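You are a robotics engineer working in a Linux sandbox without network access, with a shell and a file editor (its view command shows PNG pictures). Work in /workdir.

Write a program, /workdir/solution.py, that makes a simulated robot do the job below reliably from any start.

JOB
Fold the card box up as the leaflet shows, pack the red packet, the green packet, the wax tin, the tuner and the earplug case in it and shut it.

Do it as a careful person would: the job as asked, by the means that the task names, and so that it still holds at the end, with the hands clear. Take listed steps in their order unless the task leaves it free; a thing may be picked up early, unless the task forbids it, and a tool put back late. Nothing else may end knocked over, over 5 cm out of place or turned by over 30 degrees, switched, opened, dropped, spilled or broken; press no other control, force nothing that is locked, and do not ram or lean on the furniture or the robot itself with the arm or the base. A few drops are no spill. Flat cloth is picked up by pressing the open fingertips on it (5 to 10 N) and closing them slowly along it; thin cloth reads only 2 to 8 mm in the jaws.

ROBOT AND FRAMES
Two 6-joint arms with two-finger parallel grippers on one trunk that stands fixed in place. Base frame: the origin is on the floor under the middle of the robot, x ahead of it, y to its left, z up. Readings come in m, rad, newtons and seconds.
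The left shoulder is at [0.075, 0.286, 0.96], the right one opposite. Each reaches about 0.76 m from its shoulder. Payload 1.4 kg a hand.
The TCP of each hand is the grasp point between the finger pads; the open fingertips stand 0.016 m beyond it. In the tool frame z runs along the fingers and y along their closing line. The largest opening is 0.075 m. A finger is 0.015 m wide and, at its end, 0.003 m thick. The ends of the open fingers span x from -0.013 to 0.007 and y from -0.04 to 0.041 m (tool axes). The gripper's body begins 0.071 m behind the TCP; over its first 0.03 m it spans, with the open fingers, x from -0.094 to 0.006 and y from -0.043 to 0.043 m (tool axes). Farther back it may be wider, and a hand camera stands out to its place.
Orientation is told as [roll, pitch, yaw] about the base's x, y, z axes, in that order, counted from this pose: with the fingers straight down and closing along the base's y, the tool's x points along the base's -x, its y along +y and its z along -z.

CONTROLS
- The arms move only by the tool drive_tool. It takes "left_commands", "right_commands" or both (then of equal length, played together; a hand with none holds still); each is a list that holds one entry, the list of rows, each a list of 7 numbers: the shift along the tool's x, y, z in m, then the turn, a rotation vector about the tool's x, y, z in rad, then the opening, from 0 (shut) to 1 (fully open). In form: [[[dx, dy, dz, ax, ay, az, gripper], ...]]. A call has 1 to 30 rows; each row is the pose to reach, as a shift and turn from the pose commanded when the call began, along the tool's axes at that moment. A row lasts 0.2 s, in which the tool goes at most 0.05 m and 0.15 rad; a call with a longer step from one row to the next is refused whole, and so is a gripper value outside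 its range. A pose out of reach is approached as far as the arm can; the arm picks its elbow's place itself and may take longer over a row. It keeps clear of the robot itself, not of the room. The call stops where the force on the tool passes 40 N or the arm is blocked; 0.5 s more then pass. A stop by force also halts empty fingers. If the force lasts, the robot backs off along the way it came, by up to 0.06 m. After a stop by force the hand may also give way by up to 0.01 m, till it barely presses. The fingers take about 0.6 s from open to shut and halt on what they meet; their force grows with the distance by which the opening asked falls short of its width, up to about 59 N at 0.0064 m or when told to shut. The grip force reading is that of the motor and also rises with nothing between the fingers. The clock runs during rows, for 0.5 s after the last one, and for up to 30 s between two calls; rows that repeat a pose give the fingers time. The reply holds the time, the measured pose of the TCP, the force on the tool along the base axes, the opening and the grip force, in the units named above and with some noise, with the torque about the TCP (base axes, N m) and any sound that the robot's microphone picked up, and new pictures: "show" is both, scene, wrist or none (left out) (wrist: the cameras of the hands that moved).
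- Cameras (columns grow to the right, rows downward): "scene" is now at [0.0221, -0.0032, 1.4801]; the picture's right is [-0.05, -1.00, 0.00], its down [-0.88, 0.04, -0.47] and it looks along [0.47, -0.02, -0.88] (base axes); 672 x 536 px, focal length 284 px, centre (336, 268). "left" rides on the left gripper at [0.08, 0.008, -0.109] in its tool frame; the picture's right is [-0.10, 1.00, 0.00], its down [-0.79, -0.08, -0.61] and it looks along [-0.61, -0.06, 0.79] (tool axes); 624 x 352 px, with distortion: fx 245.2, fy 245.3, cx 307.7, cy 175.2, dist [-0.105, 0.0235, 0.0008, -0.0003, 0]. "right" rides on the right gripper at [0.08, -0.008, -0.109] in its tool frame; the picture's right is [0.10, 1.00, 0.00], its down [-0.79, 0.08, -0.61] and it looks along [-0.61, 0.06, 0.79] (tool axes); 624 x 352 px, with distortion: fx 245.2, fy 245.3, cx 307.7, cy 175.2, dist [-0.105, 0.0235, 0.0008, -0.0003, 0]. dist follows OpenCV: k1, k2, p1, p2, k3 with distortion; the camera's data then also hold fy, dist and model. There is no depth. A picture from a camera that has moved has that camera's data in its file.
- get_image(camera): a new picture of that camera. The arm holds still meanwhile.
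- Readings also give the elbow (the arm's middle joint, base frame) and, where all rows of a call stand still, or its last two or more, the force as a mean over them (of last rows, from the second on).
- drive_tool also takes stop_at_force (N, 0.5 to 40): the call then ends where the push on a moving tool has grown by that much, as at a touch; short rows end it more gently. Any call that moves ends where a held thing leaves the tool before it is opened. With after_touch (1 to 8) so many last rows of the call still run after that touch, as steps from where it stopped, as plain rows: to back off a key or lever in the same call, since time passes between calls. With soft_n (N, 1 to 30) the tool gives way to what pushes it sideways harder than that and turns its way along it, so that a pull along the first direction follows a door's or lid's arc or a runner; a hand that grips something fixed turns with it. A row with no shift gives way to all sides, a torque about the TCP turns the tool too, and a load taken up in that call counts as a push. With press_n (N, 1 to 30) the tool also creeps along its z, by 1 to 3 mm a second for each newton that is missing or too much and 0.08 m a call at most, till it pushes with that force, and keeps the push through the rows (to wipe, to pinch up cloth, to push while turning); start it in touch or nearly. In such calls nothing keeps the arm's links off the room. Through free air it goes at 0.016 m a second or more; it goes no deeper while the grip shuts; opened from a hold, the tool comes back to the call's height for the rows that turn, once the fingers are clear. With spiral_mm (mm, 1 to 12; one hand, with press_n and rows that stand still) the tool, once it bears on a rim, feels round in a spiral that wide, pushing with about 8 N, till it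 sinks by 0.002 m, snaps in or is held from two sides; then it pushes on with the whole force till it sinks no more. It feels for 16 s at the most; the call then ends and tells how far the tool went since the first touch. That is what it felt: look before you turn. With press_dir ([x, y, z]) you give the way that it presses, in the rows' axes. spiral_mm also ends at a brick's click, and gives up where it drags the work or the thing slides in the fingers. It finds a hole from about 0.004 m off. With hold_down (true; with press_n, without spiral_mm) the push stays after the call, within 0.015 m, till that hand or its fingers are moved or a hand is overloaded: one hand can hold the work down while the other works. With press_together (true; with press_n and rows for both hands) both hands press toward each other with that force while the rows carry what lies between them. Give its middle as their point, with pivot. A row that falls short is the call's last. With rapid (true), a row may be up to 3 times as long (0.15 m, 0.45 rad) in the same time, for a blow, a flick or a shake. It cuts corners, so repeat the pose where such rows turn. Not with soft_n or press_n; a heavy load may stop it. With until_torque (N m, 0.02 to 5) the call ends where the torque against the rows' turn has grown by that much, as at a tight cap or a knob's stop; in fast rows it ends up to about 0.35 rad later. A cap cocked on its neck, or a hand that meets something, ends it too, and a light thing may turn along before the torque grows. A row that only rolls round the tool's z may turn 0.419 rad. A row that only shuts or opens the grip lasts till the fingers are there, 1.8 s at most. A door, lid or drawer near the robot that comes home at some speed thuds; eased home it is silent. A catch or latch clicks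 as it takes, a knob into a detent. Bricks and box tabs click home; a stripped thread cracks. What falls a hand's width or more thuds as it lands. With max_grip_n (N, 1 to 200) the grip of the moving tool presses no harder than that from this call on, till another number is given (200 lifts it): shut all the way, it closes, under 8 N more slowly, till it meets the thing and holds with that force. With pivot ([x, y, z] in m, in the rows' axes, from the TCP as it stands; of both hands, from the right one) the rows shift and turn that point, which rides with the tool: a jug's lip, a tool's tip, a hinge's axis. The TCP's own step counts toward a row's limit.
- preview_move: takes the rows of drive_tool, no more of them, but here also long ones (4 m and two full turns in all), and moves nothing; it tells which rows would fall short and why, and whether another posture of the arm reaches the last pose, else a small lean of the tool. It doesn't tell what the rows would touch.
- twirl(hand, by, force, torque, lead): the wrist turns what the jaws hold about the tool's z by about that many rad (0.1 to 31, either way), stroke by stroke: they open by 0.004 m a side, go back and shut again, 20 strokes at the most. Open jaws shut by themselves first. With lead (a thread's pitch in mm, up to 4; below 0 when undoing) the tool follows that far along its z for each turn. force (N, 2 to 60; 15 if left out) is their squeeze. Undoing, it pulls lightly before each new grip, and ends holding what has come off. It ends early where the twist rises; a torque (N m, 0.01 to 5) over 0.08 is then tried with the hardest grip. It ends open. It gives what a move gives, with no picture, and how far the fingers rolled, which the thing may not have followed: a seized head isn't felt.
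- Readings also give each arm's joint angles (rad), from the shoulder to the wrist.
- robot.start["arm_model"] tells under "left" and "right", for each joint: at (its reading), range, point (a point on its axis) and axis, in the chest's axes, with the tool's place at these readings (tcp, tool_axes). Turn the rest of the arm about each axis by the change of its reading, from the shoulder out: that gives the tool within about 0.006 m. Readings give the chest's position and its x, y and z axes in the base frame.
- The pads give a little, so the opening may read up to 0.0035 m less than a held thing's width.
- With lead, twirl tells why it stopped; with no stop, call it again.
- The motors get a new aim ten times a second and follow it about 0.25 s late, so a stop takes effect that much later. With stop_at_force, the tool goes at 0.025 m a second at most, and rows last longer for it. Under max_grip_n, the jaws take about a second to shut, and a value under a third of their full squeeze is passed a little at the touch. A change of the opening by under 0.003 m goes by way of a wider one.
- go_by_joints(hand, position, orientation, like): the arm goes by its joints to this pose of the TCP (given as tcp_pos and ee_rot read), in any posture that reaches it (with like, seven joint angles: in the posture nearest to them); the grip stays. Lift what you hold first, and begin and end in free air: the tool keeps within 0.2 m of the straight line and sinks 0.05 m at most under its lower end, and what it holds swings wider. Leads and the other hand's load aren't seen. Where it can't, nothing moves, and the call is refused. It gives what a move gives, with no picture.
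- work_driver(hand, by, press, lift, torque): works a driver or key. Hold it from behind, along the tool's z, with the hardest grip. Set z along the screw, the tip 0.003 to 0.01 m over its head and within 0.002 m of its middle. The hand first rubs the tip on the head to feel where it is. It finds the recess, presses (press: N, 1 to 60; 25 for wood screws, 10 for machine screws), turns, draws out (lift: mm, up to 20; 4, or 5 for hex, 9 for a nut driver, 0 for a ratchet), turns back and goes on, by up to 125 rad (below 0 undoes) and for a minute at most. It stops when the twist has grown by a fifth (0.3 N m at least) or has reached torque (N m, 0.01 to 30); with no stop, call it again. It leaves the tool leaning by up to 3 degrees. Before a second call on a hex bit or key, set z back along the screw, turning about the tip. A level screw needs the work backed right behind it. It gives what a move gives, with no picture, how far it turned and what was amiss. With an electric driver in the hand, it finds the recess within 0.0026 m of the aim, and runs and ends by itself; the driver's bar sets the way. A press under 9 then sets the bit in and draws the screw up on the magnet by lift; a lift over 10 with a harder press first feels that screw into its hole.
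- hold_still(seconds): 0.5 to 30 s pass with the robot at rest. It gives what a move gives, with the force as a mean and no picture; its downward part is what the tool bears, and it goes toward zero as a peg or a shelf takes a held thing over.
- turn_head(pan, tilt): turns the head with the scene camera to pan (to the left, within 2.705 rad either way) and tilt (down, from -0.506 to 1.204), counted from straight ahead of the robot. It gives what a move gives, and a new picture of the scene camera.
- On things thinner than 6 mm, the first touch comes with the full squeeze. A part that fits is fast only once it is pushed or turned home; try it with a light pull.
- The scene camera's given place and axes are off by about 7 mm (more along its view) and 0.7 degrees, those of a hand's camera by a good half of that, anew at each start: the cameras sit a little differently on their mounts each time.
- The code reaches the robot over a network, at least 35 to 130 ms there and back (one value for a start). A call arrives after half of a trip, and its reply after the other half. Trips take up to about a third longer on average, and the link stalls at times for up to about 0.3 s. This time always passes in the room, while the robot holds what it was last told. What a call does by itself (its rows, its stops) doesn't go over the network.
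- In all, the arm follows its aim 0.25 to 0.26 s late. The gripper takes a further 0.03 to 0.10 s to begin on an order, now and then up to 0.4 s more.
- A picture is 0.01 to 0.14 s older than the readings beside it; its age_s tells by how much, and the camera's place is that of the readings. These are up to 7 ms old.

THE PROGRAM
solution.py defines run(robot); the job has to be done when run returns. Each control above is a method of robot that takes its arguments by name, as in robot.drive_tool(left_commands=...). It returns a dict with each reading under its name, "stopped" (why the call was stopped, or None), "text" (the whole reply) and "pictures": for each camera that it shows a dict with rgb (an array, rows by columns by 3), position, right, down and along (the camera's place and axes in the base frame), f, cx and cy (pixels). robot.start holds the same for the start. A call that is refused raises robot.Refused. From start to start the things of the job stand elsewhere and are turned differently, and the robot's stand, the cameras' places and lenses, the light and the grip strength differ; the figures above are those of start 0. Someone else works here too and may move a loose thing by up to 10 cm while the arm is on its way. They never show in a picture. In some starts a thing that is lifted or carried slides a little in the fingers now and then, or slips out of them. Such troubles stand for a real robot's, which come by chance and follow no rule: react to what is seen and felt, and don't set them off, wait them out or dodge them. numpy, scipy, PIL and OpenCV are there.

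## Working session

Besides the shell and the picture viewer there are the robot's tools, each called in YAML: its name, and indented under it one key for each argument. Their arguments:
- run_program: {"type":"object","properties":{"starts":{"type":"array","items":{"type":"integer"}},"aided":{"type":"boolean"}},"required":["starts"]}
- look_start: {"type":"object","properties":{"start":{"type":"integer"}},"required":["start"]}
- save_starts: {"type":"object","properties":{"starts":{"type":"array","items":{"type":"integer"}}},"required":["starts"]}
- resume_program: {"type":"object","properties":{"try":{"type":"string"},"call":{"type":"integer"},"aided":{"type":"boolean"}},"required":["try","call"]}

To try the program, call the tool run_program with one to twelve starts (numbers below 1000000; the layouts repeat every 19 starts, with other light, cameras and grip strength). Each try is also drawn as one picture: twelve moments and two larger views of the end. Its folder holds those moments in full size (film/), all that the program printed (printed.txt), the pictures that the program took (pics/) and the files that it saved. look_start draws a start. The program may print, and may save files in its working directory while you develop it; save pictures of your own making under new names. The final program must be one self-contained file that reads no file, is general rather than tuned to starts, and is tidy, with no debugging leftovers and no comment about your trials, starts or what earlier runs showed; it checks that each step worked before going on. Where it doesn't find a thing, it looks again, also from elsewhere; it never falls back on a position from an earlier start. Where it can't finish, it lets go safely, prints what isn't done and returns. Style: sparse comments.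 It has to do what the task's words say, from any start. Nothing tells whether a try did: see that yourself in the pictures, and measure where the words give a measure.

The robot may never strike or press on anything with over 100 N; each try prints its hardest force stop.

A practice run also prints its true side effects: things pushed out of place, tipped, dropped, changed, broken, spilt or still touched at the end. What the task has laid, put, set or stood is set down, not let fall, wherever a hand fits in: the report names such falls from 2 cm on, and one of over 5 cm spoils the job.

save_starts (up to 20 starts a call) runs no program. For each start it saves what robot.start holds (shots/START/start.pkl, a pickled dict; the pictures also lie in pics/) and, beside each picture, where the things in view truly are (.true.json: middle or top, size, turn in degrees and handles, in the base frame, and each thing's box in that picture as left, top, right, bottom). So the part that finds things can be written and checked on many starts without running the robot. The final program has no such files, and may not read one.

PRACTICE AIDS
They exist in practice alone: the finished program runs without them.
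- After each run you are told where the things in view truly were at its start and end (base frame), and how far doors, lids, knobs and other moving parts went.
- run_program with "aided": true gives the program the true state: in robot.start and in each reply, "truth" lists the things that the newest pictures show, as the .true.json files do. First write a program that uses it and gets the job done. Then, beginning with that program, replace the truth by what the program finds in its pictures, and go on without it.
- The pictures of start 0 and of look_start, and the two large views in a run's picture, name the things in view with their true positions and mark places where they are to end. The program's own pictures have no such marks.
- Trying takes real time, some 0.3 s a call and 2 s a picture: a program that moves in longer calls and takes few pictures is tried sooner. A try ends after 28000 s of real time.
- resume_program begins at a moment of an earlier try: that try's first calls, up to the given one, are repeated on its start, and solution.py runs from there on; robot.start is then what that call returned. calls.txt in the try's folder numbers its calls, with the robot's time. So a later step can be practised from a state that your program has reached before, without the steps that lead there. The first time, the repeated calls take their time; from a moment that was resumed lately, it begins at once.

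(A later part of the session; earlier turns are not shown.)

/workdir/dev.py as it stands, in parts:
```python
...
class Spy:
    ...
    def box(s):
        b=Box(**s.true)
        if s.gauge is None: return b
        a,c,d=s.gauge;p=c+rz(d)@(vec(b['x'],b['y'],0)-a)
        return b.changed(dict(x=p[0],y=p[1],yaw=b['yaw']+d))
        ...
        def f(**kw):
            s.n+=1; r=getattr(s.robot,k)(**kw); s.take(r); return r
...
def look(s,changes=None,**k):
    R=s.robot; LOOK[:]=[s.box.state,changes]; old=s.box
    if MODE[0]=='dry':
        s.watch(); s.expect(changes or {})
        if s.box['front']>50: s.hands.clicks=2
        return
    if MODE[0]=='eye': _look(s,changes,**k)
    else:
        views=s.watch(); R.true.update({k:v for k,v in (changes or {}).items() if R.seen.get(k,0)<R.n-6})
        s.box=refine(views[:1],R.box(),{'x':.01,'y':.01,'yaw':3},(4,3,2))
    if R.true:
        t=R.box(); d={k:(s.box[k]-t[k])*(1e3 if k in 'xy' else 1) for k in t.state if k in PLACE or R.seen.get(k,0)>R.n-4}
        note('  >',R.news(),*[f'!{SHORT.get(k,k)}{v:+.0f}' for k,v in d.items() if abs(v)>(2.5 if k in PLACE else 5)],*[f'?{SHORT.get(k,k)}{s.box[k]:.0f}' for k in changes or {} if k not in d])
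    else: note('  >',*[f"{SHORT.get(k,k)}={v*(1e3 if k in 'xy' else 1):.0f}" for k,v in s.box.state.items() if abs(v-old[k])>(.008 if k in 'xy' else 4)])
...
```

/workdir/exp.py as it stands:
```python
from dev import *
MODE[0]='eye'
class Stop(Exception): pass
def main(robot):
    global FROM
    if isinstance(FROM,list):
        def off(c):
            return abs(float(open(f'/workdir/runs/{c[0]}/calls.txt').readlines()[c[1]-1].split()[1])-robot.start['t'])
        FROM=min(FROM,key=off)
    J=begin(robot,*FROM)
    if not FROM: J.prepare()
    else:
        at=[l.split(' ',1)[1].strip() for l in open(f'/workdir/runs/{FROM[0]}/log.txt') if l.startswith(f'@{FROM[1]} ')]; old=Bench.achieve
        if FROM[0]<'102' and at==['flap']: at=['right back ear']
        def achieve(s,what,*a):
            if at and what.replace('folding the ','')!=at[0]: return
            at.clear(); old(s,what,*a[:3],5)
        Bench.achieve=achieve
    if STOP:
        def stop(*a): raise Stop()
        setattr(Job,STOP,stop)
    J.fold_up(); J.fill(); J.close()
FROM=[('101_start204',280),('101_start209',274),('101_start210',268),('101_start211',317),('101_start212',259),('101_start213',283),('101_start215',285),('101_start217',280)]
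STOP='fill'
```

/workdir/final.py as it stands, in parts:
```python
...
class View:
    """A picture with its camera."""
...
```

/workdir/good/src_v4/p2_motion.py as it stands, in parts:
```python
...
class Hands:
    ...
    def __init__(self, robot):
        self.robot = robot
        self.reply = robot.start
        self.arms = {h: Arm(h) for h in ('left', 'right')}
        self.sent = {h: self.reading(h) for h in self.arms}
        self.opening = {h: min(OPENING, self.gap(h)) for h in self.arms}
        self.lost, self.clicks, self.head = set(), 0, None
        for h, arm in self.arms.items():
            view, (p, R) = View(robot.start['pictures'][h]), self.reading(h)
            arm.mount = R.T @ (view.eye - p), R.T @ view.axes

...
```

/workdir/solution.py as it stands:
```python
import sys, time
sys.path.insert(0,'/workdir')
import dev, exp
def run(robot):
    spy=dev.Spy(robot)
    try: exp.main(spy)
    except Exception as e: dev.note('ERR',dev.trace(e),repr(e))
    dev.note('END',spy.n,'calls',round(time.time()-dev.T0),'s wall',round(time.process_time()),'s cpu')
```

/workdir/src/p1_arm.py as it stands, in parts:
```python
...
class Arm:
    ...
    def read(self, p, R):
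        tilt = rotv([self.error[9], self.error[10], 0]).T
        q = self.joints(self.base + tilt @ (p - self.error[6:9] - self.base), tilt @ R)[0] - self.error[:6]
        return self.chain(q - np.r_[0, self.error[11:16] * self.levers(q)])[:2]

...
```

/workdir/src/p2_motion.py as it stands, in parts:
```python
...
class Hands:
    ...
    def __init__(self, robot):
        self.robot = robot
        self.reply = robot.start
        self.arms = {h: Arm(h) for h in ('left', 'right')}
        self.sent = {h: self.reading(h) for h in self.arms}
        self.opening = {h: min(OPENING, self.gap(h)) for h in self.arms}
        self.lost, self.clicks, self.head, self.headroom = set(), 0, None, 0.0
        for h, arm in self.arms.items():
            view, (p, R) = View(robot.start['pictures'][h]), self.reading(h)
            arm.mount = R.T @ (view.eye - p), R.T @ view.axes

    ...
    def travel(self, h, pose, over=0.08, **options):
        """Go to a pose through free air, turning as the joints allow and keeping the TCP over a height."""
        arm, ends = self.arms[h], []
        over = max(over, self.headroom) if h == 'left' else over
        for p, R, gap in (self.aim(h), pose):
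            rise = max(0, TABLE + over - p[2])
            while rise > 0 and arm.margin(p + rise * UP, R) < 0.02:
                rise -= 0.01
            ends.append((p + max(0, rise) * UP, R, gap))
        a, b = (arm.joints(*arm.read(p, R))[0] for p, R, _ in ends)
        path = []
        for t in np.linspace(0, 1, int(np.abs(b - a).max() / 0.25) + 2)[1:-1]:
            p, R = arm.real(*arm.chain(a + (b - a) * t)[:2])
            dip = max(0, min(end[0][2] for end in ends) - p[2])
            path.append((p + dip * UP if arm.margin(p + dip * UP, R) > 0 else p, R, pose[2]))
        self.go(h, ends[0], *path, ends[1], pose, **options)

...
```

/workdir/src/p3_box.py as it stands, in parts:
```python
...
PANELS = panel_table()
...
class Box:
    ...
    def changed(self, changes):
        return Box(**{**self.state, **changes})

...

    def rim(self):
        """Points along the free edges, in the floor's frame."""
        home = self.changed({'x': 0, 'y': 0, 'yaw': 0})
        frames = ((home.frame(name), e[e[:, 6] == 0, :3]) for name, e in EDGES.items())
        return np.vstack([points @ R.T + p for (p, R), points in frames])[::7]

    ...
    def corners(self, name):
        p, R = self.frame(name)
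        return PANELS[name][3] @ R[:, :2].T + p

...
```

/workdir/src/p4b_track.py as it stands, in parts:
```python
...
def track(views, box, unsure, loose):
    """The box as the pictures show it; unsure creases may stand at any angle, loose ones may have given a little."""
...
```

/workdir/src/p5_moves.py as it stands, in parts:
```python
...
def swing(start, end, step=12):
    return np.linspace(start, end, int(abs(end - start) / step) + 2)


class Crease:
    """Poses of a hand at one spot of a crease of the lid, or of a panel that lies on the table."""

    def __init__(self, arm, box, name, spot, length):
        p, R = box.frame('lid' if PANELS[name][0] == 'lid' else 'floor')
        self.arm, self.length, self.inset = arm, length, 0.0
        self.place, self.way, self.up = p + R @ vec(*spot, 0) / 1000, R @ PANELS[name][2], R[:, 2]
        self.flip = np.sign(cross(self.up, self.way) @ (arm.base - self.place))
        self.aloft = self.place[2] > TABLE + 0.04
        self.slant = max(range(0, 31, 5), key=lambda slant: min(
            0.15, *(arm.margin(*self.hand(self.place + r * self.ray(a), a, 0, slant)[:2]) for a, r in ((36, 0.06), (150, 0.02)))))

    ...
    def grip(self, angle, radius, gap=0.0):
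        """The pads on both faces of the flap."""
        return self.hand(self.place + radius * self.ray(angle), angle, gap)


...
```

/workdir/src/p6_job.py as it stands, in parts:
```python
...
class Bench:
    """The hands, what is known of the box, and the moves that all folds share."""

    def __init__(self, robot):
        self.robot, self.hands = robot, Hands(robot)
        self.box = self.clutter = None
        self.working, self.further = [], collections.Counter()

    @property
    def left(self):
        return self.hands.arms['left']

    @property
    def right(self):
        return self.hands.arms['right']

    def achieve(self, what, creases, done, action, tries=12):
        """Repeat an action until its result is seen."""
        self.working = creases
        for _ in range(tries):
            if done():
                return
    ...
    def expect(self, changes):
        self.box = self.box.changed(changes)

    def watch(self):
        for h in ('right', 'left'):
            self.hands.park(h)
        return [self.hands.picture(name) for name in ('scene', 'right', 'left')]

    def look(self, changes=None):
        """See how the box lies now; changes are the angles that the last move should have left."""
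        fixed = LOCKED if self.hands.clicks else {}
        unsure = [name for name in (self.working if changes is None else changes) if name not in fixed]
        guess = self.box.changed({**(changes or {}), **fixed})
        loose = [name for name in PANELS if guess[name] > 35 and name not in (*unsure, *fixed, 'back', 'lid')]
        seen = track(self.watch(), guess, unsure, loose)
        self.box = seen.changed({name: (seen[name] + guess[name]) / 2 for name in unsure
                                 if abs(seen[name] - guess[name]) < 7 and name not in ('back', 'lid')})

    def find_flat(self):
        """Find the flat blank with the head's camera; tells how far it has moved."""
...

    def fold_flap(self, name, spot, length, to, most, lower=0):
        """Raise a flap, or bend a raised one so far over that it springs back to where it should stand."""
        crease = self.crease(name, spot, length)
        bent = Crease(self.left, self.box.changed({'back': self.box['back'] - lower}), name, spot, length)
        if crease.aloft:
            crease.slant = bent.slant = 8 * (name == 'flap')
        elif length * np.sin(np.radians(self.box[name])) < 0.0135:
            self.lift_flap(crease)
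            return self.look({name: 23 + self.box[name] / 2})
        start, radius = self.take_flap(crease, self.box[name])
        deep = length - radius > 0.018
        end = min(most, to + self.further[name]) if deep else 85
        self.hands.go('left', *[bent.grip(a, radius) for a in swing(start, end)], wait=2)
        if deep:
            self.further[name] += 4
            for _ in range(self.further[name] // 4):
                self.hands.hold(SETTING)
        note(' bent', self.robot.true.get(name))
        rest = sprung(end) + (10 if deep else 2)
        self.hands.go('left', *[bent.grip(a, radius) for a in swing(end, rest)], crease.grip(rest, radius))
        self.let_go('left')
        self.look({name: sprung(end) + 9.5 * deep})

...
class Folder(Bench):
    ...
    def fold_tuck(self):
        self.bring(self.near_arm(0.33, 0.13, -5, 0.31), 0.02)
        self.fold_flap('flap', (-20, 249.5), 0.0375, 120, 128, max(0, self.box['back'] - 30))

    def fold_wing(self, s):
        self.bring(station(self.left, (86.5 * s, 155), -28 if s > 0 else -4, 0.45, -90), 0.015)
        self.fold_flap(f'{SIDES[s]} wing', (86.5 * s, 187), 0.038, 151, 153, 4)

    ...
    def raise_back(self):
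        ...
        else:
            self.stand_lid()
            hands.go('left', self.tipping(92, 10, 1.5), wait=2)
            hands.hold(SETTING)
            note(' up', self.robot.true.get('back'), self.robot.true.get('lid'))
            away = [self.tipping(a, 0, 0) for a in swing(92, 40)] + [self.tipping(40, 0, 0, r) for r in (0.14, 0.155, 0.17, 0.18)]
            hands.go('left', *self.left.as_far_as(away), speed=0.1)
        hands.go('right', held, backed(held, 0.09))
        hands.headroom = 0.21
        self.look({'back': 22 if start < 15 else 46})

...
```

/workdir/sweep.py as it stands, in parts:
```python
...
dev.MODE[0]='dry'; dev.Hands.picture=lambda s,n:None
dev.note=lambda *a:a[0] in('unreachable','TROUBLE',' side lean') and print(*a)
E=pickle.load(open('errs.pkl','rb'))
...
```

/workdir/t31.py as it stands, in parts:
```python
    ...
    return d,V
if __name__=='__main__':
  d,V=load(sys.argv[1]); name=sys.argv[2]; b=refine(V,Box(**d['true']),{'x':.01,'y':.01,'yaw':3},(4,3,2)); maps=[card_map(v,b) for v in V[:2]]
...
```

View /workdir/runs/103_start212/film.png

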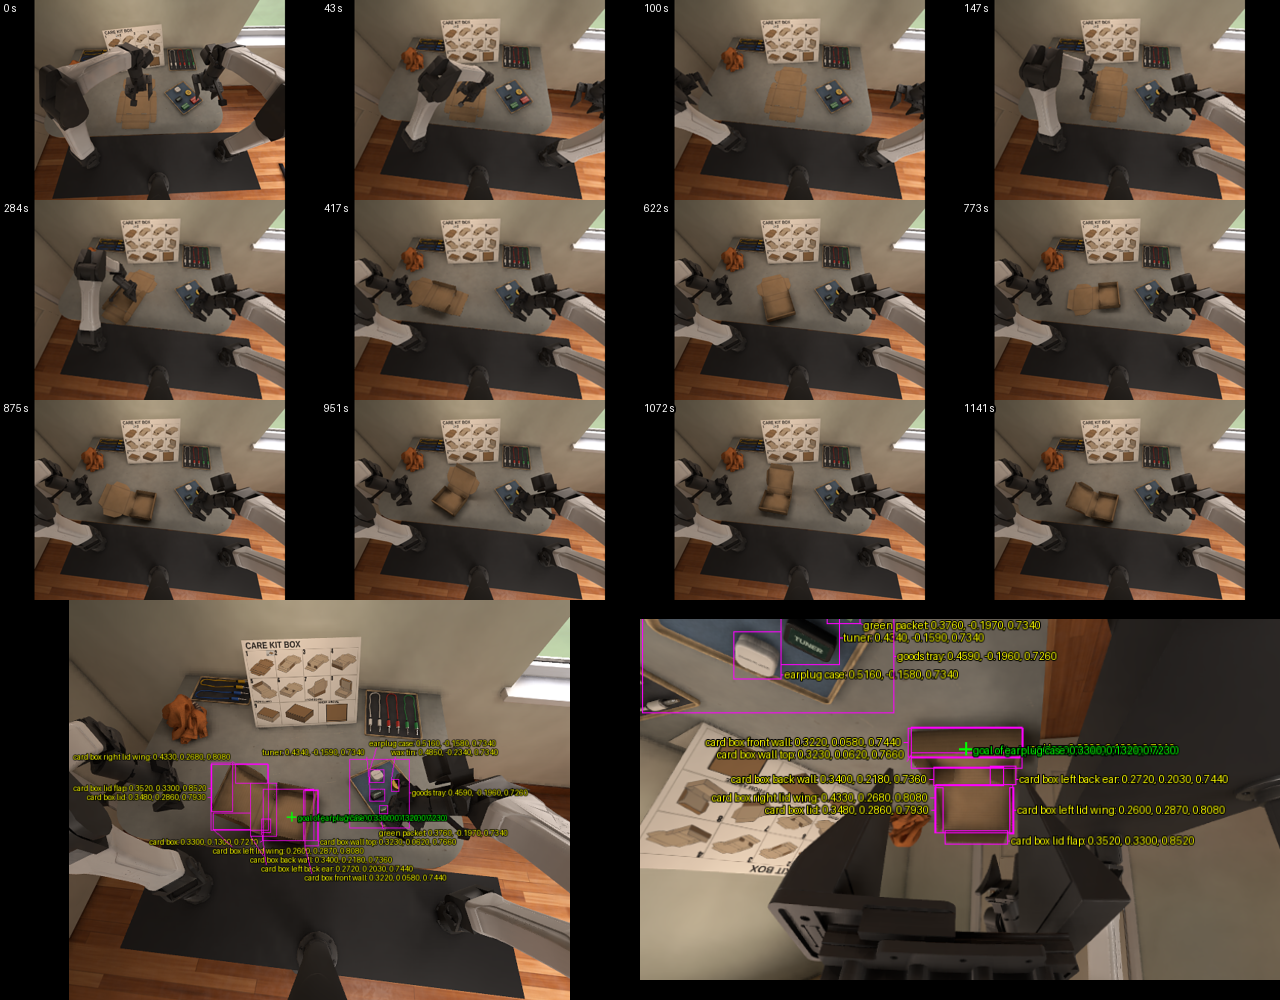

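```bash
cd /workdir && grep -l "look.*pkl" t*.py; grep -l "look.*pkl" t*.py | tail -1 | xargs cat; sed -n 1,75p src/p4_vision.py
```

```text
t15.py
t32.py
import sys,dev
from t31 import *
from multiprocessing import Pool
P=[lambda d:.02*d,lambda d:min(.3*d,7),lambda d:min(.5*max(0,d-5),10)]
def one(f):
    d,V=load(f)
    if not d['changes'] or not d['true']: return []
    un=list(d['changes']); g=Box(**d['prior']).changed(d['changes']); fixed=LOCKED if g['top']==82 else {}
    if not any(k in d['fresh'] for k in un) or len(un)>1 or 'back' in un: return []
    loose=[n for n in PANELS if g[n]>35 and n not in(*un,*fixed,'back','lid')]; o=[]
    for p in P:
        dev.PRIOR=p; o.append(track(V,g,un,loose))
    return [(f[5:],k,round(g[k]),round(d['true'][k]),*[round(b[k]) for b in o]) for k in un]
F=sorted(glob.glob('runs/08[038]_*/look*.pkl'))
R=sum(Pool(2).map(one,F,8),[]); print(len(R))
E=np.array([r[4:] for r in R])-np.array([r[3:4] for r in R]); print(np.abs(E).mean(0).round(2).tolist(),(np.abs(E)>6).sum(0))
for r,e in zip(R,E):
    if np.abs(e).max()>6: print(*r)


class View:
    """A picture with its camera."""

    def __init__(self, picture):
        self.eye = vec(*picture['position'])
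        self.axes = Rotation.from_matrix(np.c_[picture['right'], picture['down'], picture['along']]).as_matrix()
        self.focal = vec(picture['f'], picture.get('fy', picture['f']))
        self.centre = vec(picture['cx'], picture['cy'])
        self.lens = picture.get('dist', np.zeros(5))
        self.rgb = cv2.GaussianBlur(picture['rgb'].astype(np.float32), (0, 0), 0.6)
        self.light = self.rgb.sum(2)
        self.brown = (self.rgb[..., 0] - self.rgb[..., 2]) / (self.light + 30)
        self.hidden = np.zeros_like(self.light)

    def project(self, points, nudge=np.zeros(6)):
        local = (points - self.eye - nudge[:3]) @ (rotv(nudge[3:]) @ self.axes)
        depth = np.maximum(local[..., 2], 0.01)
        x, y = local[..., 0] / depth, local[..., 1] / depth
        k1, k2, p1, p2 = self.lens[:4]
        r2 = x * x + y * y
        gain = 1 + k1 * r2 + k2 * r2 * r2
        return self.centre + self.focal * np.stack([x * gain + 2 * p1 * x * y + p2 * (r2 + 2 * x * x),
                                                    y * gain + p1 * (r2 + 2 * y * y) + 2 * p2 * x * y], -1)

    def shift(self, nudge):
        self.eye, self.axes = self.eye + nudge[:3], rotv(nudge[3:]) @ self.axes

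    def sees(self, pixels):
        inside = (pixels > 3).all(-1) & (pixels < vec(*self.light.shape[::-1]) - 4).all(-1)
        return inside & (sample(self.hidden, pixels) < 0.01)

    def hide(self, spheres):
        for *centre, radius in spheres:
            depth = (centre - self.eye) @ self.axes[:, 2]
            if depth > 0.1:
                cv2.circle(self.hidden, np.int32(self.project(vec(*centre)).clip(-9999, 9999)), int(self.focal[0] * (radius + 0.012) / depth), 1, -1)

    def shade(self):
        return np.dstack([np.log(self.light + 20), 4 * self.brown])

    def ridges(self):
        return edge_field(self.shade)

    def plan(self, image, low, high, step, z):
        """The picture laid on a level plane; rows run along x and columns along y."""
        x, y = np.meshgrid(np.arange(low[0], high[0], step), np.arange(low[1], high[1], step), indexing='ij')
        return sample(image, self.project(np.stack([x, y, np.full_like(x, z)], -1)))


def sample(image, pixels):
    grid = np.clip(pixels, -9, 9999).astype(np.float32).reshape(len(pixels), -1, 2)
    found = cv2.remap(image, grid[..., 0], grid[..., 1], cv2.INTER_LINEAR, borderMode=cv2.BORDER_REPLICATE)
    return found.reshape(pixels.shape[:-1] + image.shape[2:])


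def edge_field(shade):
    """For each pixel, how surely it lies on an edge, as a vector at twice that edge's angle."""
    shade = shade - 0.8 * cv2.GaussianBlur(shade, (0, 0), 4)
    u, v = (cv2.Sobel(shade, -1, *order, scale=1 / 8) for order in ((1, 0), (0, 1)))
    strongest = cv2.dilate((u * u + v * v).sum(2), np.ones((5, 5))) + 0.018 ** 2
    return np.dstack([(u * u - v * v).sum(2), (2 * u * v).sum(2)]) / strongest[..., None]


def find_outline(view, box, turns, pull=0.0):
    """Match the box's outline on the whole table, with a pull toward its last place; gives the box and a score."""
    step, low, half = 0.005, vec(-0.1, -0.5), 64
    brown = view.plan(view.brown, low, (1.0, 0.9), step, TABLE)
    table, card = np.percentile(brown[80:150, 70:190], (20, 90))
    mask = np.clip((brown - table) / (card - table), 0, 1).astype(np.float32)
    mask[view.plan(view.hidden, low, (1.0, 0.9), step, TABLE) > 0] = 0.5
    places = low + (np.moveaxis(np.indices(np.subtract(mask.shape, 2 * half)), 0, -1) + half) * step
```

```bash
cd /workdir && sed -n 1,14p t31.py; cat > t53.py <<'E'
import sys,dev
from dev import *
from multiprocessing import Pool
def load(f):
    d=pickle.load(open(f,'rb')); V=[]
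    for v in d['views']:
        w=View({**v['meta'],'rgb':cv2.imdecode(v['png'],1)}); w.eye,w.axes=v['eye'],v['axes']; w.hidden=np.float32(np.unpackbits(v['hidden'])[:w.light.size].reshape(w.light.shape)); V.append(w)
    return d,V
def one(f):
    d=pickle.load(open(f,'rb'))
    if not d['true'] or not 30<d['prior']['back']<60 or d['true']['back']>60: return []
    d,V=load(f); ch=d['changes'] or {}; g=Box(**d['prior']).changed(ch); t=d['true']; o=[]
    for un in (list(ch),[*ch,'back']):
        loose=[n for n in PANELS if g[n]>35 and n not in(*un,*LOCKED,'back','lid')]
        b=track(V,g,un,loose); o.append([(b['x']-t['x'])*1e3,(b['y']-t['y'])*1e3,b['yaw']-t['yaw'],b['back']-t['back'],sum(b[k]-t[k] for k in ch)])
    return [(f[5:],list(ch),np.array(o))]
if __name__=='__main__':
    F=sorted(sum((glob.glob(f'runs/{a}*/look*.pkl') for a in sys.argv[1:]),[]))
    R=sum(Pool(2).map(one,F,4),[]); E=np.array([r[2] for r in R]); print(len(R),'\n',E.mean(0),'\n',E.std(0),'\n',np.abs(E).max(0))
    for r in R:
        if r[0][:3]>'102': print(r[0],r[1],*r[2])
E
time python t53.py 101 103
```

```text
import sys,dev
from dev import *
def load(f):
    d=pickle.load(open(f,'rb')); V=[]
    for v in d['views']:
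        w=View({**v['meta'],'rgb':cv2.imdecode(v['png'],1)}); w.eye,w.axes=v['eye'],v['axes']; w.hidden=np.unpackbits(v['hidden'])[:w.light.size].reshape(w.light.shape); V.append(w)
    return d,V
if __name__=='__main__':
  d,V=load(sys.argv[1]); name=sys.argv[2]; b=refine(V,Box(**d['true']),{'x':.01,'y':.01,'yaw':3},(4,3,2)); maps=[card_map(v,b) for v in V[:2]]
  A=range(60,112,4); print(list(A))
  for i in range(3): print([round(support(V[i:i+1],maps[i:i+1],b.changed({name:a}))) for a in A])
  im=[]
  for v in V:
    c=v.project(b.corners(name)).mean(0); I=cv2.resize(cv2.getRectSubPix(np.uint8(v.rgb),(120,120),tuple(map(float,c))),None,fx=3.5,fy=3.5,interpolation=cv2.INTER_CUBIC)
52 
 [[ 0.2 -0.1 -0.1 -0.1  0.2]
 [ 0.1 -0.2 -0.1 -0.3  0.1]] 
 [[0.9 1.3 0.5 0.8 1.1]
 [0.9 1.1 0.5 0.5 0.7]] 
 [[2.7 5.5 1.3 3.5 7.6]
 [2.8 4.8 1.3 1.6 4.8]]
103_start212/look373.pkl [] [ 1.2  2.  -0.5 -0.3  0. ] [ 0.8  2.6 -0.5 -1.6  0. ]
103_start212/look388.pkl ['right wing'] [ 1.4  0.8 -0.9  1.4  7.6] [ 0.3  1.7 -0.3 -1.3  1.4]
103_start212/look396.pkl [] [ 1.7  1.3 -0.7  1.5  0. ] [-0.4  1.6 -0.5 -0.8  0. ]
103_start212/look411.pkl ['left wing'] [1.3 0.4 0.  1.8 3.1] [-0.2  0.2  0.2 -0.6 -0. ]
103_start212/look420.pkl [] [-0.5  5.5 -1.2  1.8  0. ] [-0.4  4.8 -1.1  1.3  0. ]
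103_start212/look431.pkl ['flap'] [ 0.4  3.4 -0.3  3.5 -1.5] [-0.2  0.6 -0.7 -0.6  4.8]
real	0m39.380s
user	1m13.535s
sys	0m0.612s
```

```bash
cd /workdir && cat > sub.py <<'E'
def sub(f,*pairs):
    s=open(f).read()
    for a,b in pairs:
        assert s.count(a)==1,(a,s.count(a)); s=s.replace(a,b)
    open(f,'w').write(s)
E
python - <<'E'
from sub import sub
sub('src/p2_motion.py',
("self.lost, self.clicks, self.head, self.headroom = set(), 0, None, 0.0","self.lost, self.clicks, self.head = set(), 0, None\n        self.headroom = dict.fromkeys(self.arms, 0.0)"),
("""        arm, ends = self.arms[h], []
        over = max(over, self.headroom) if h == 'left' else over
""","""        arm, ends, over = self.arms[h], [], max(over, self.headroom[h])
"""))
sub('src/p3_box.py',
("""    def rim(self):
""","""    @property
    def height(self):
        return max(self.corners(name)[:, 2].max() for name in PANELS) - TABLE

    def rim(self):
"""))
sub('src/p5_moves.py',
("def __init__(self, arm, box, name, spot, length):","def __init__(self, arm, box, name, spot, length, slant=None):"),
("self.slant = max(range(0, 31, 5), key=","self.slant = max(range(0, 31, 5) if slant is None else [slant], key="))
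sub('src/p6_job.py',
("""        unsure = [name for name in (self.working if changes is None else changes) if name not in fixed]
        guess = self.box.changed({**(changes or {}), **fixed})
""","""        guess = self.box.changed({**(changes or {}), **fixed})
        moved = [*(self.working if changes is None else changes)] + ['back'] * int(guess['back'] > 15)
        unsure = [name for name in PANELS if name in moved and name not in fixed]
"""),
("""                                 if abs(seen[name] - guess[name]) < 7 and name not in ('back', 'lid')})
""","""                                 if abs(seen[name] - guess[name]) < 7 and name not in ('back', 'lid')})
        self.hands.headroom['left'] = self.box.height + 0.045
"""),
('''    def fold_flap(self, name, spot, length, to, most, lower=0):
        """Raise a flap, or bend a raised one so far over that it springs back to where it should stand."""
        crease = self.crease(name, spot, length)
        bent = Crease(self.left, self.box.changed({'back': self.box['back'] - lower}), name, spot, length)
        if crease.aloft:
            crease.slant = bent.slant = 8 * (name == 'flap')
        elif length * np.sin(np.radians(self.box[name])) < 0.0135:
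''','''    def fold_flap(self, name, spot, length, to, most, slant=None, dip=0):
        """Raise a flap, or bend a raised one so far over that it springs back to where it should stand."""
        # A raised lid is dipped while its flaps are bent, so that the box bears on the table.
        crease, dipped = (Crease(self.left, self.box.changed({'back': self.box['back'] - by}), name, spot, length, slant) for by in (0, dip))
        if not crease.aloft and length * np.sin(np.radians(self.box[name])) < 0.0135:
'''),
("*[bent.grip(a, radius) for a in swing(start, end)]","*[dipped.grip(a, radius) for a in swing(start, end)]"),
("*[bent.grip(a, radius) for a in swing(end, rest)]","*[dipped.grip(a, radius) for a in swing(end, rest)]"),
("0.0375, 120, 128, max(0, self.box['back'] - 30))","0.0375, 118, 126, slant=8, dip=max(0, self.box['back'] - 32))"),
("0.038, 151, 153, 4)","0.038, 151, 153, slant=0, dip=3)"),
("        hands.headroom = 0.21\n",""))
sub('dev.py',("s.watch(); s.expect(changes or {})","s.watch(); s.expect(changes or {}); s.hands.headroom['left']=s.box.height+.045"))
E
sed -i "s/,' side lean')/)/" sweep.py; time python sweep.py
```

```text
11: ok 332
18: ok 332
3: ok 332
4: NEAR 0.019 21 10 2 fold_flap:171 take_flap:154 | ok 332
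7: OFF -13.   6. -10. raise_back:416 | NEAR 0.019 21 10 2 fold_flap:171 take_flap:154 | ok 332
9: ok 332
1: ok 332
5: ok 332
6: ok 333
8: ok 332
12: NEAR 0.019 19 10 19 fold_flap:171 take_flap:153 | NEAR 0.015 21 10 2 fold_flap:171 take_flap:154 | ok 332
13: ok 332
15: ok 332
17: NEAR 0.018 19 10 19 fold_flap:171 take_flap:153 | NEAR 0.015 21 10 2 fold_flap:171 take_flap:154 | ok 331
0: ok 332
2: ok 334
10: ok 332
14: ok 332
16: NEAR 0.019 19 8 0 fold_flap:171 take_flap:154 | ok 332
d-11: ROOM -0.003 left 3 roll_front:342 lift_flap:133 | unreachable (12 14 array(323.2 448.  785.3) array(-43.8  56.7  83.4  75.5  51.2 -57.1)) | TROUBLE the left hand cannot reach <lambda>:486 raise_back:435 stand_lid:409 | folding the back: the left hand cannot reach | DRY ERR fold_up:496 fold:485 achieve:38 Failure(folding the back)
d-8: ok 332
d-6: ok 332
d6: ok 338
d8: ok 338
d11: ROOM -0.006 right 4 raise_back:425 pin:235 | ok 339
r-7: OFF -13.   6. -10. raise_back:416 | NEAR 0.016 21 10 2 fold_flap:171 take_flap:154 | ok 332
r7: ok 332
l-4: ok 332
l4: NEAR 0.014 19 10 21 fold_flap:171 take_flap:153 | NEAR 0.01 21 10 2 fold_flap:171 take_flap:154 | ok 332
real	2m15.145s
user	4m22.111s
sys	0m0.383s
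```

```bash
cd /workdir && sed -i 's/-28 if s > 0 else -4, 0.45, -90)/-22 if s > 0 else -4, 0.45, -90)/' src/p6_job.py && python sweep.py 17 l4 2 d8 && python - <<'E'
import re
s=open('exp.py').read()
s=s[:s.index('\nFROM=[')]+"\nFROM=()\nSTOP=None\n"
open('exp.py','w').write(s)
E
tail -3 exp.py; cat solution.py | head -3
```

```text
17: ok 331
2: ok 334
d8: ok 338
l4: ok 332
    J.fold_up(); J.fill(); J.close()
FROM=()
STOP=None
import sys, time
sys.path.insert(0,'/workdir')
import dev, exp
```

run_program:
  starts: [401,415,406,411,405,413]
  aided: true

```text
start 401: the program ran to its end; ended at 1548 s after 604 calls; force stops 0; side effects: none; picture: runs/104_start401/film.png
truly, at the start (base frame, m): card box middle [0.442, 0.12, 0.721], turned -112.0 degrees; red packet middle [0.474, -0.256, 0.734], turned 98.0 degrees; card box inside top [0.444, 0.119, 0.723], turned -112.0 degrees; green packet middle [0.461, -0.168, 0.734], turned 98.0 degrees; wax tin middle [0.544, -0.248, 0.734], turned 98.0 degrees; tuner middle [0.53, -0.159, 0.734], turned 98.0 degrees; earplug case middle [0.604, -0.193, 0.734], turned 98.0 degrees; goods tray middle [0.537, -0.203, 0.726], turned 98.0 degrees; card box right front ear middle [0.311, 0.049, 0.721], turned to -0.0 degrees (shut 90.0, open 0.0); card box inner wall middle [0.307, 0.173, 0.721], turned to 0.0 degrees (shut 90.0, open 0.0); card box right side middle [0.401, 0.014, 0.721], turned to 0.0 degrees (shut 90.0, open 0.0); card box wall top middle [0.331, 0.164, 0.721], turned to -0.0 degrees (shut 90.0, open 0.0); card box front wall middle [0.355, 0.154, 0.721], turned to -0.0 degrees (shut 90.0, open 0.0); card box right back ear middle [0.488, -0.02, 0.721], turned to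 0.0 degrees (shut 90.0, open 0.0); card box right lid wing middle [0.577, -0.045, 0.721], turned to 0.0 degrees (shut 90.0, open 0.0); card box left front ear middle [0.394, 0.261, 0.721], turned to -0.0 degrees (shut 90.0, open 0.0)
truly, at the end (base frame, m): card box middle [0.307, 0.125, 0.721], turned -7.0 degrees; card box inside top [0.307, 0.126, 0.723], turned -7.0 degrees; card box wall top middle [0.299, 0.057, 0.766], turned to 91.0 degrees (shut 90.0, open 0.0); card box back wall middle [0.316, 0.197, 0.744], turned to 87.3 degrees (shut 90.0, open 0.0); card box front wall middle [0.299, 0.053, 0.744], turned to 89.4 degrees (shut 90.0, open 0.0); card box inner wall middle [0.3, 0.06, 0.744], turned to 88.1 degrees (shut 90.0, open 0.0); card box lid flap middle [0.3, 0.065, 0.744], turned to 85.2 degrees (shut 90.0, open 0.0); card box lid middle [0.308, 0.132, 0.764], turned to 94.4 degrees (shut 90.0, open 0.0); card box left lid wing middle [0.221, 0.14, 0.747], turned to 87.8 degrees (shut 90.0, open 0.0); card box left side middle [0.216, 0.136, 0.744], turned to 89.7 degrees (shut 90.0, open 0.0); goods tray middle [0.537, -0.204, 0.726], turned 98.0 degrees; card box right side middle [0.398, 0.114, 0.744], turned to 90.5 degrees (shut 90.0, open 0.0)
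truly, parts that move: card box right front ear turns from 90 (shut) to 0 (open) degrees: -0 at the start, -6.3 to 122.1 on the way, 89.6 at the end; card box inner wall turns from 90 (shut) to 0 (open) degrees: 0 at the start, 0 to 110.8 on the way, 88.1 at the end; card box right side turns from 90 (shut) to 0 (open) degrees: 0 at the start, -0.1 to 138.9 on the way, 90.5 at the end; card box wall top turns from 90 (shut) to 0 (open) degrees: -0 at the start, -0.1 to 113 on the way, 91 at the end; card box front wall turns from 90 (shut) to 0 (open) degrees: -0 at the start, -0.2 to 94.2 on the way, 89.4 at the end; card box right back ear turns from 90 (shut) to 0 (open) degrees: 0 at the start, -6.6 to 154.1 on the way, 89.4 at the end; card box right lid wing turns from 90 (shut) to 0 (open) degrees: 0 at the start, 0 to 149 on the way, 88.1 at the end; card box left front ear turns from 90 (shut) to 0 (open) degrees: -0 at the start, -6.4 to 126.9 on the way, 89.6 at the end

start 415: the program ran to its end; ended at 1479 s after 569 calls; force stops 0; side effects: none; picture: runs/104_start415/film.png
truly, at the start (base frame, m): card box middle [0.463, 0.27, 0.721], turned 9.0 degrees; red packet middle [0.438, -0.123, 0.734], turned 15.0 degrees; card box inside top [0.463, 0.272, 0.723], turned 9.0 degrees; green packet middle [0.524, -0.101, 0.734], turned 15.0 degrees; wax tin middle [0.453, -0.192, 0.734], turned 15.0 degrees; tuner middle [0.54, -0.169, 0.734], turned 15.0 degrees; earplug case middle [0.514, -0.246, 0.734], turned 15.0 degrees; card box left front ear middle [0.365, 0.157, 0.721], turned to -0.0 degrees (shut 90.0, open 0.0); card box left side middle [0.35, 0.252, 0.721], turned to 0.0 degrees (shut 90.0, open 0.0);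 card box inner wall middle [0.485, 0.126, 0.721], turned to 0.0 degrees (shut 90.0, open 0.0); card box wall top middle [0.481, 0.151, 0.721], turned to -0.0 degrees (shut 90.0, open 0.0); card box front wall middle [0.477, 0.177, 0.721], turned to -0.0 degrees (shut 90.0, open 0.0); card box left back ear middle [0.336, 0.345, 0.721], turned to 0.0 degrees (shut 90.0, open 0.0); card box right front ear middle [0.59, 0.192, 0.721], turned to -0.0 degrees (shut 90.0, open 0.0); card box back wall middle [0.448, 0.363, 0.721], turned to -0.0 degrees (shut 90.0, open 0.0); card box right side middle [0.576, 0.287, 0.721], turned to 0.0 degrees (shut 90.0, open 0.0)
truly, at the end (base frame, m): card box inside top [0.31, 0.125, 0.723], turned -6.0 degrees; card box wall top middle [0.302, 0.056, 0.766], turned to 90.8 degrees (shut 90.0, open 0.0); card box back wall middle [0.317, 0.196, 0.744], turned to 87.3 degrees (shut 90.0, open 0.0); card box front wall middle [0.302, 0.052, 0.744], turned to 89.3 degrees (shut 90.0, open 0.0); card box inner wall middle [0.303, 0.059, 0.744], turned to 88.3 degrees (shut 90.0, open 0.0); card box lid flap middle [0.303, 0.064, 0.745], turned to 85.5 degrees (shut 90.0, open 0.0); goods tray middle [0.497, -0.18, 0.726], turned 15.0 degrees; card box lid middle [0.31, 0.131, 0.765], turned to 94.1 degrees (shut 90.0, open 0.0); card box left lid wing middle [0.223, 0.137, 0.748], turned to 88.7 degrees (shut 90.0, open 0.0); card box left side middle [0.218, 0.133, 0.744], turned to 89.7 degrees (shut 90.0, open 0.0); card box right side middle [0.401, 0.114, 0.744], turned to 89.6 degrees (shut 90.0, open 0.0)
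truly, parts that move: card box left front ear turns from 90 (shut) to 0 (open) degrees: -0 at the start, -6.7 to 122.9 on the way, 89.6 at the end; card box left side turns from 90 (shut) to 0 (open) degrees: 0 at the start, -0.1 to 139.3 on the way, 89.7 at the end; card box inner wall turns from 90 (shut) to 0 (open) degrees: 0 at the start, 0 to 109.9 on the way, 88.3 at the end; card box wall top turns from 90 (shut) to 0 (open) degrees: -0 at the start, -0 to 113.7 on the way, 90.8 at the end; card box front wall turns from 90 (shut) to 0 (open) degrees: -0 at the start, -0.2 to 93.8 on the way, 89.3 at the end; card box left back ear turns from 90 (shut) to 0 (open) degrees: 0 at the start, -6.8 to 158.7 on the way, 89.6 at the end; card box right front ear turns from 90 (shut) to 0 (open) degrees: -0 at the start, -5.5 to 124.7 on the way, 89.6 at the end; card box back wall turns from 90 (shut) to 0 (open) degrees: -0 at the start, -1.7 to 90.7 on the way, 87.3 at the end

start 406: the program ran to its end; ended at 1443 s after 581 calls; force stops 0; side effects: none; picture: runs/104_start406/film.png
truly, at the start (base frame, m): card box middle [0.386, 0.158, 0.721], turned -97.0 degrees; red packet middle [0.536, -0.289, 0.734], turned -156.0 degrees; card box inside top [0.388, 0.158, 0.723], turned -97.0 degrees; green packet middle [0.455, -0.325, 0.734], turned -156.0 degrees; wax tin middle [0.509, -0.224, 0.734], turned -156.0 degrees; tuner middle [0.427, -0.261, 0.734], turned -156.0 degrees; earplug case middle [0.441, -0.18, 0.734], turned -156.0 degrees; card box right side middle [0.373, 0.045, 0.721], turned to 0.0 degrees (shut 90.0, open 0.0); card box right front ear middle [0.277, 0.056, 0.721], turned to -0.0 degrees (shut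 90.0, open 0.0); card box front wall middle [0.292, 0.169, 0.721], turned to -0.0 degrees (shut 90.0, open 0.0); card box wall top middle [0.267, 0.172, 0.721], turned to -0.0 degrees (shut 90.0, open 0.0); card box right back ear middle [0.466, 0.034, 0.721], turned to 0.0 degrees (shut 90.0, open 0.0); card box inner wall middle [0.241, 0.175, 0.721], turned to 0.0 degrees (shut 90.0, open 0.0); card box back wall middle [0.48, 0.147, 0.721], turned to -0.0 degrees (shut 90.0, open 0.0); card box left side middle [0.399, 0.272, 0.721], turned to 0.0 degrees (shut 90.0, open 0.0); card box left front ear middle [0.303, 0.283, 0.721], turned to -0.0 degrees (shut 90.0, open 0.0)
truly, at the end (base frame, m): card box inside top [0.335, 0.128, 0.723], turned -7.0 degrees; card box wall top middle [0.327, 0.059, 0.767], turned to 90.1 degrees (shut 90.0, open 0.0); card box front wall middle [0.327, 0.055, 0.744], turned to 89.3 degrees (shut 90.0, open 0.0); goods tray middle [0.468, -0.242, 0.726], turned -156.0 degrees; card box inner wall middle [0.328, 0.062, 0.744], turned to 89.0 degrees (shut 90.0, open 0.0); card box back wall middle [0.343, 0.199, 0.744], turned to 87.3 degrees (shut 90.0, open 0.0); card box lid flap middle [0.328, 0.067, 0.743], turned to 84.8 degrees (shut 90.0, open 0.0); card box lid middle [0.336, 0.134, 0.764], turned to 94.7 degrees (shut 90.0, open 0.0); card box left lid wing middle [0.249, 0.142, 0.747], turned to 87.6 degrees (shut 90.0, open 0.0); card box left side middle [0.244, 0.137, 0.744], turned to 89.6 degrees (shut 90.0, open 0.0); card box right side middle [0.426, 0.116, 0.744], turned to 90.4 degrees (shut 90.0, open 0.0); orange t-shirt middle [0.698, 0.572, 0.755], its own corners (two of the hem, then the upper outer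 ends) [[0.703, 0.652, 0.722], [0.721, 0.577, 0.721], [0.6, 0.555, 0.721], [0.771, 0.632, 0.723]], the middle of its top edge [0.646, 0.48, 0.722], 17% lying open
truly, parts that move: card box right side turns from 90 (shut) to 0 (open) degrees: 0 at the start, 0 to 138.4 on the way, 90.4 at the end; card box right front ear turns from 90 (shut) to 0 (open) degrees: -0 at the start, -5.6 to 120.4 on the way, 89.6 at the end; card box front wall turns from 90 (shut) to 0 (open) degrees: -0 at the start, -0.2 to 93.8 on the way, 89.3 at the end; card box wall top turns from 90 (shut) to 0 (open) degrees: -0 at the start, -0 to 105.5 on the way, 90.1 at the end; card box right back ear turns from 90 (shut) to 0 (open) degrees: 0 at the start, -5.8 to 145.3 on the way, 89.4 at the end; card box inner wall turns from 90 (shut) to 0 (open) degrees: 0 at the start, 0 to 109.9 on the way, 89 at the end; card box back wall turns from 90 (shut) to 0 (open) degrees: -0 at the start, -1.5 to 90.6 on the way, 87.3 at the end; card box left side turns from 90 (shut) to 0 (open) degrees: 0 at the start, 0 to 138.3 on the way, 89.6 at the end

start 411: the program ran to its end; ended at 1401 s after 552 calls; force stops 0; side effects: none; picture: runs/104_start411/film.png
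truly, at the start (base frame, m): card box middle [0.393, 0.236, 0.721], turned -80.0 degrees; red packet middle [0.514, -0.126, 0.734], turned -71.0 degrees; card box inside top [0.395, 0.236, 0.723], turned -80.0 degrees; green packet middle [0.543, -0.21, 0.734], turned -71.0 degrees; wax tin middle [0.448, -0.147, 0.734], turned -71.0 degrees; tuner middle [0.476, -0.232, 0.734], turned -71.0 degrees; earplug case middle [0.398, -0.211, 0.734], turned -71.0 degrees; goods tray middle [0.462, -0.189, 0.726], turned -71.0 degrees; card box right front ear middle [0.317, 0.108, 0.721], turned to -0.0 degrees (shut 90.0, open 0.0); card box front wall middle [0.3, 0.221, 0.721], turned to -0.0 degrees (shut 90.0, open 0.0); card box wall top middle [0.275, 0.216, 0.721], turned to -0.0 degrees (shut 90.0, open 0.0); card box inner wall middle [0.25, 0.212, 0.721], turned to 0.0 degrees (shut 90.0, open 0.0); card box right side middle [0.412, 0.124, 0.721], turned to 0.0 degrees (shut 90.0, open 0.0); card box left front ear middle [0.279, 0.333, 0.721], turned to -0.0 degrees (shut 90.0, open 0.0); card box right back ear middle [0.504, 0.139, 0.721], turned to 0.0 degrees (shut 90.0, open 0.0); card box back wall middle [0.486, 0.252, 0.721], turned to -0.0 degrees (shut 90.0, open 0.0)
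truly, at the end (base frame, m): card box middle [0.327, 0.121, 0.721], turned -7.0 degrees; card box inside top [0.327, 0.122, 0.723], turned -7.0 degrees; card box wall top middle [0.319, 0.053, 0.766], turned to 91.6 degrees (shut 90.0, open 0.0); goods tray middle [0.462, -0.189, 0.726], turned -71.0 degrees; card box front wall middle [0.319, 0.049, 0.744], turned to 89.4 degrees (shut 90.0, open 0.0); card box back wall middle [0.335, 0.193, 0.744], turned to 87.4 degrees (shut 90.0, open 0.0); card box inner wall middle [0.319, 0.056, 0.744], turned to 87.5 degrees (shut 90.0, open 0.0); card box lid flap middle [0.32, 0.061, 0.742], turned to 84.2 degrees (shut 90.0, open 0.0); card box lid middle [0.328, 0.128, 0.763], turned to 95.3 degrees (shut 90.0, open 0.0); card box left lid wing middle [0.24, 0.136, 0.746], turned to 88.4 degrees (shut 90.0, open 0.0); card box left side middle [0.236, 0.131, 0.744], turned to 89.7 degrees (shut 90.0, open 0.0); card box right side middle [0.418, 0.11, 0.744], turned to 89.7 degrees (shut 90.0, open 0.0)
truly, parts that move: card box right front ear turns from 90 (shut) to 0 (open) degrees: -0 at the start, -6 to 124.2 on the way, 89.6 at the end; card box front wall turns from 90 (shut) to 0 (open) degrees: -0 at the start, -0.2 to 93.8 on the way, 89.4 at the end; card box wall top turns from 90 (shut) to 0 (open) degrees: -0 at the start, -0 to 114.5 on the way, 91.6 at the end; card box inner wall turns from 90 (shut) to 0 (open) degrees: 0 at the start, 0 to 109.9 on the way, 87.5 at the end; card box right side turns from 90 (shut) to 0 (open) degrees: 0 at the start, 0 to 138.7 on the way, 89.7 at the end; card box left front ear turns from 90 (shut) to 0 (open) degrees: -0 at the start, -6.8 to 124.1 on the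 way, 89.6 at the end; card box right back ear turns from 90 (shut) to 0 (open) degrees: 0 at the start, -6.2 to 146.7 on the way, 89.4 at the end; card box back wall turns from 90 (shut) to 0 (open) degrees: -0 at the start, -1.7 to 90.7 on the way, 87.4 at the end

start 405: the program ran to its end; ended at 1539 s after 609 calls; force stops 0; side effects: none; picture: runs/104_start405/film.png
truly, at the start (base frame, m): card box middle [0.347, 0.179, 0.721], turned -74.0 degrees; red packet middle [0.553, -0.138, 0.734], turned -120.0 degrees; card box inside top [0.349, 0.179, 0.723], turned -74.0 degrees; green packet middle [0.509, -0.216, 0.734], turned -120.0 degrees; wax tin middle [0.494, -0.102, 0.734], turned -120.0 degrees; tuner middle [0.449, -0.18, 0.734], turned -120.0 degrees; earplug case middle [0.412, -0.108, 0.734], turned -120.0 degrees; card box front wall middle [0.257, 0.152, 0.721], turned to -0.0 degrees (shut 90.0, open 0.0); card box wall top middle [0.232, 0.145, 0.721], turned to -0.0 degrees (shut 90.0, open 0.0); card box inner wall middle [0.207, 0.138, 0.721], turned to 0.0 degrees (shut 90.0, open 0.0); card box right front ear middle [0.286, 0.042, 0.721], turned to -0.0 degrees (shut 90.0, open 0.0); card box right side middle [0.379, 0.069, 0.721], turned to 0.0 degrees (shut 90.0, open 0.0); card box left front ear middle [0.223, 0.261, 0.721], turned to -0.0 degrees (shut 90.0, open 0.0); card box left side middle [0.316, 0.288, 0.721], turned to 0.0 degrees (shut 90.0, open 0.0); card box back wall middle [0.438, 0.205, 0.721], turned to -0.0 degrees (shut 90.0, open 0.0); card box right back ear middle [0.469, 0.095, 0.721], turned to 0.0 degrees (shut 90.0, open 0.0)
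truly, at the end (base frame, m): card box middle [0.35, 0.128, 0.721], turned -7.0 degrees; card box inside top [0.35, 0.129, 0.723], turned -7.0 degrees; card box wall top middle [0.342, 0.06, 0.767], turned to 86.9 degrees (shut 90.0, open 0.0); goods tray middle [0.471, -0.141, 0.726], turned -120.0 degrees; card box front wall middle [0.342, 0.056, 0.744], turned to 89.4 degrees (shut 90.0, open 0.0); card box inner wall middle [0.343, 0.063, 0.745], turned to 92.2 degrees (shut 90.0, open 0.0); card box back wall middle [0.358, 0.2, 0.744], turned to 87.3 degrees (shut 90.0, open 0.0); card box lid flap middle [0.343, 0.068, 0.743], turned to 84.9 degrees (shut 90.0, open 0.0); card box left lid wing middle [0.263, 0.143, 0.747], turned to 88.1 degrees (shut 90.0, open 0.0); card box lid middle [0.351, 0.135, 0.764], turned to 94.8 degrees (shut 90.0, open 0.0); card box left side middle [0.259, 0.138, 0.744], turned to 89.6 degrees (shut 90.0, open 0.0); card box right side middle [0.441, 0.117, 0.744], turned to 90.5 degrees (shut 90.0, open 0.0)
truly, parts that move: card box front wall turns from 90 (shut) to 0 (open) degrees: -0 at the start, -0.2 to 93.5 on the way, 89.4 at the end; card box wall top turns from 90 (shut) to 0 (open) degrees: -0 at the start, -0 to 101.2 on the way, 86.9 at the end; card box inner wall turns from 90 (shut) to 0 (open) degrees: 0 at the start, 0 to 110.7 on the way, 92.2 at the end; card box right front ear turns from 90 (shut) to 0 (open) degrees: -0 at the start, -6 to 120.4 on the way, 89.6 at the end; card box right side turns from 90 (shut) to 0 (open) degrees: 0 at the start, -0.1 to 138.6 on the way, 90.5 at the end; card box left front ear turns from 90 (shut) to 0 (open) degrees: -0 at the start, -5.6 to 131.8 on the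 way, 89.6 at the end; card box left side turns from 90 (shut) to 0 (open) degrees: 0 at the start, -0.1 to 138.5 on the way, 89.6 at the end; card box back wall turns from 90 (shut) to 0 (open) degrees: -0 at the start, -1.6 to 90.6 on the way, 87.3 at the end

start 413: the program ran to its end; ended at 1691 s after 641 calls; force stops 0; side effects: none; picture: runs/104_start413/film.png
truly, at the start (base frame, m): card box middle [0.35, 0.199, 0.721], turned -63.0 degrees; red packet middle [0.359, -0.051, 0.734], turned -24.0 degrees; card box inside top [0.352, 0.2, 0.723], turned -63.0 degrees; green packet middle [0.44, -0.087, 0.734], turned -24.0 degrees; wax tin middle [0.329, -0.114, 0.734], turned -24.0 degrees; tuner middle [0.411, -0.151, 0.734], turned -24.0 degrees; earplug case middle [0.343, -0.195, 0.734], turned -24.0 degrees; card box front wall middle [0.267, 0.156, 0.721], turned to -0.0 degrees (shut 90.0, open 0.0); card box right front ear middle [0.317, 0.054, 0.721], turned to -0.0 degrees (shut 90.0, open 0.0); card box wall top middle [0.244, 0.144, 0.721], turned to -0.0 degrees (shut 90.0, open 0.0); card box right side middle [0.403, 0.098, 0.721], turned to 0.0 degrees (shut 90.0, open 0.0); card box inner wall middle [0.221, 0.132, 0.721], turned to 0.0 degrees (shut 90.0, open 0.0); card box left front ear middle [0.212, 0.256, 0.721], turned to -0.0 degrees (shut 90.0, open 0.0); card box back wall middle [0.434, 0.243, 0.721], turned to -0.0 degrees (shut 90.0, open 0.0); card box right back ear middle [0.486, 0.141, 0.721], turned to 0.0 degrees (shut 90.0, open 0.0); card box left side middle [0.298, 0.301, 0.721], turned to 0.0 degrees (shut 90.0, open 0.0)
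truly, at the end (base frame, m): card box middle [0.36, 0.165, 0.721], turned -9.0 degrees; goods tray middle [0.37, -0.132, 0.726], turned -24.0 degrees; card box back wall middle [0.371, 0.237, 0.744], turned to 85.9 degrees (shut 90.0, open 0.0); card box left lid wing middle [0.274, 0.181, 0.765], turned to 88.0 degrees (shut 90.0, open 0.0); card box lid flap middle [0.35, 0.096, 0.785], turned to 49.2 degrees (shut 90.0, open 0.0); card box lid middle [0.362, 0.175, 0.781], turned to 81.3 degrees (shut 90.0, open 0.0); card box left side middle [0.27, 0.179, 0.744], turned to 90.3 degrees (shut 90.0, open 0.0); card box wall top middle [0.35, 0.097, 0.766], turned to 92.1 degrees (shut 90.0, open 0.0); card box front wall middle [0.35, 0.094, 0.744], turned to 89.4 degrees (shut 90.0, open 0.0); card box right lid wing middle [0.448, 0.155, 0.765], turned to 87.8 degrees (shut 90.0, open 0.0); orange t-shirt middle [0.648, 0.622, 0.755], its own corners (two of the hem, then the upper outer ends) [[0.653, 0.702, 0.722], [0.671, 0.627, 0.721], [0.55, 0.605, 0.721], [0.721, 0.682, 0.723]], the middle of its top edge [0.596, 0.53, 0.722], 17% lying open
truly, parts that move: card box front wall turns from 90 (shut) to 0 (open) degrees: -0 at the start, -0.2 to 93.7 on the way, 89.4 at the end; card box right front ear turns from 90 (shut) to 0 (open) degrees: -0 at the start, -5.9 to 124.1 on the way, 89.6 at the end; card box wall top turns from 90 (shut) to 0 (open) degrees: -0 at the start, -0 to 114.2 on the way, 92.1 at the end; card box right side turns from 90 (shut) to 0 (open) degrees: 0 at the start, -0.1 to 138.6 on the way, 90.3 at the end; card box inner wall turns from 90 (shut) to 0 (open) degrees: 0 at the start, 0 to 110.1 on the way, 87 at the end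; card box left front ear turns from 90 (shut) to 0 (open) degrees: -0 at the start, -5.6 to 126.8 on the way, 89.6 at the end; card box back wall turns from 90 (shut) to 0 (open) degrees: -0 at the start, -1.9 to 90.8 on the way, 85.9 at the end; card box right back ear turns from 90 (shut) to 0 (open) degrees: 0 at the start, -6.2 to 150.2 on the way, 89.3 at the end
```

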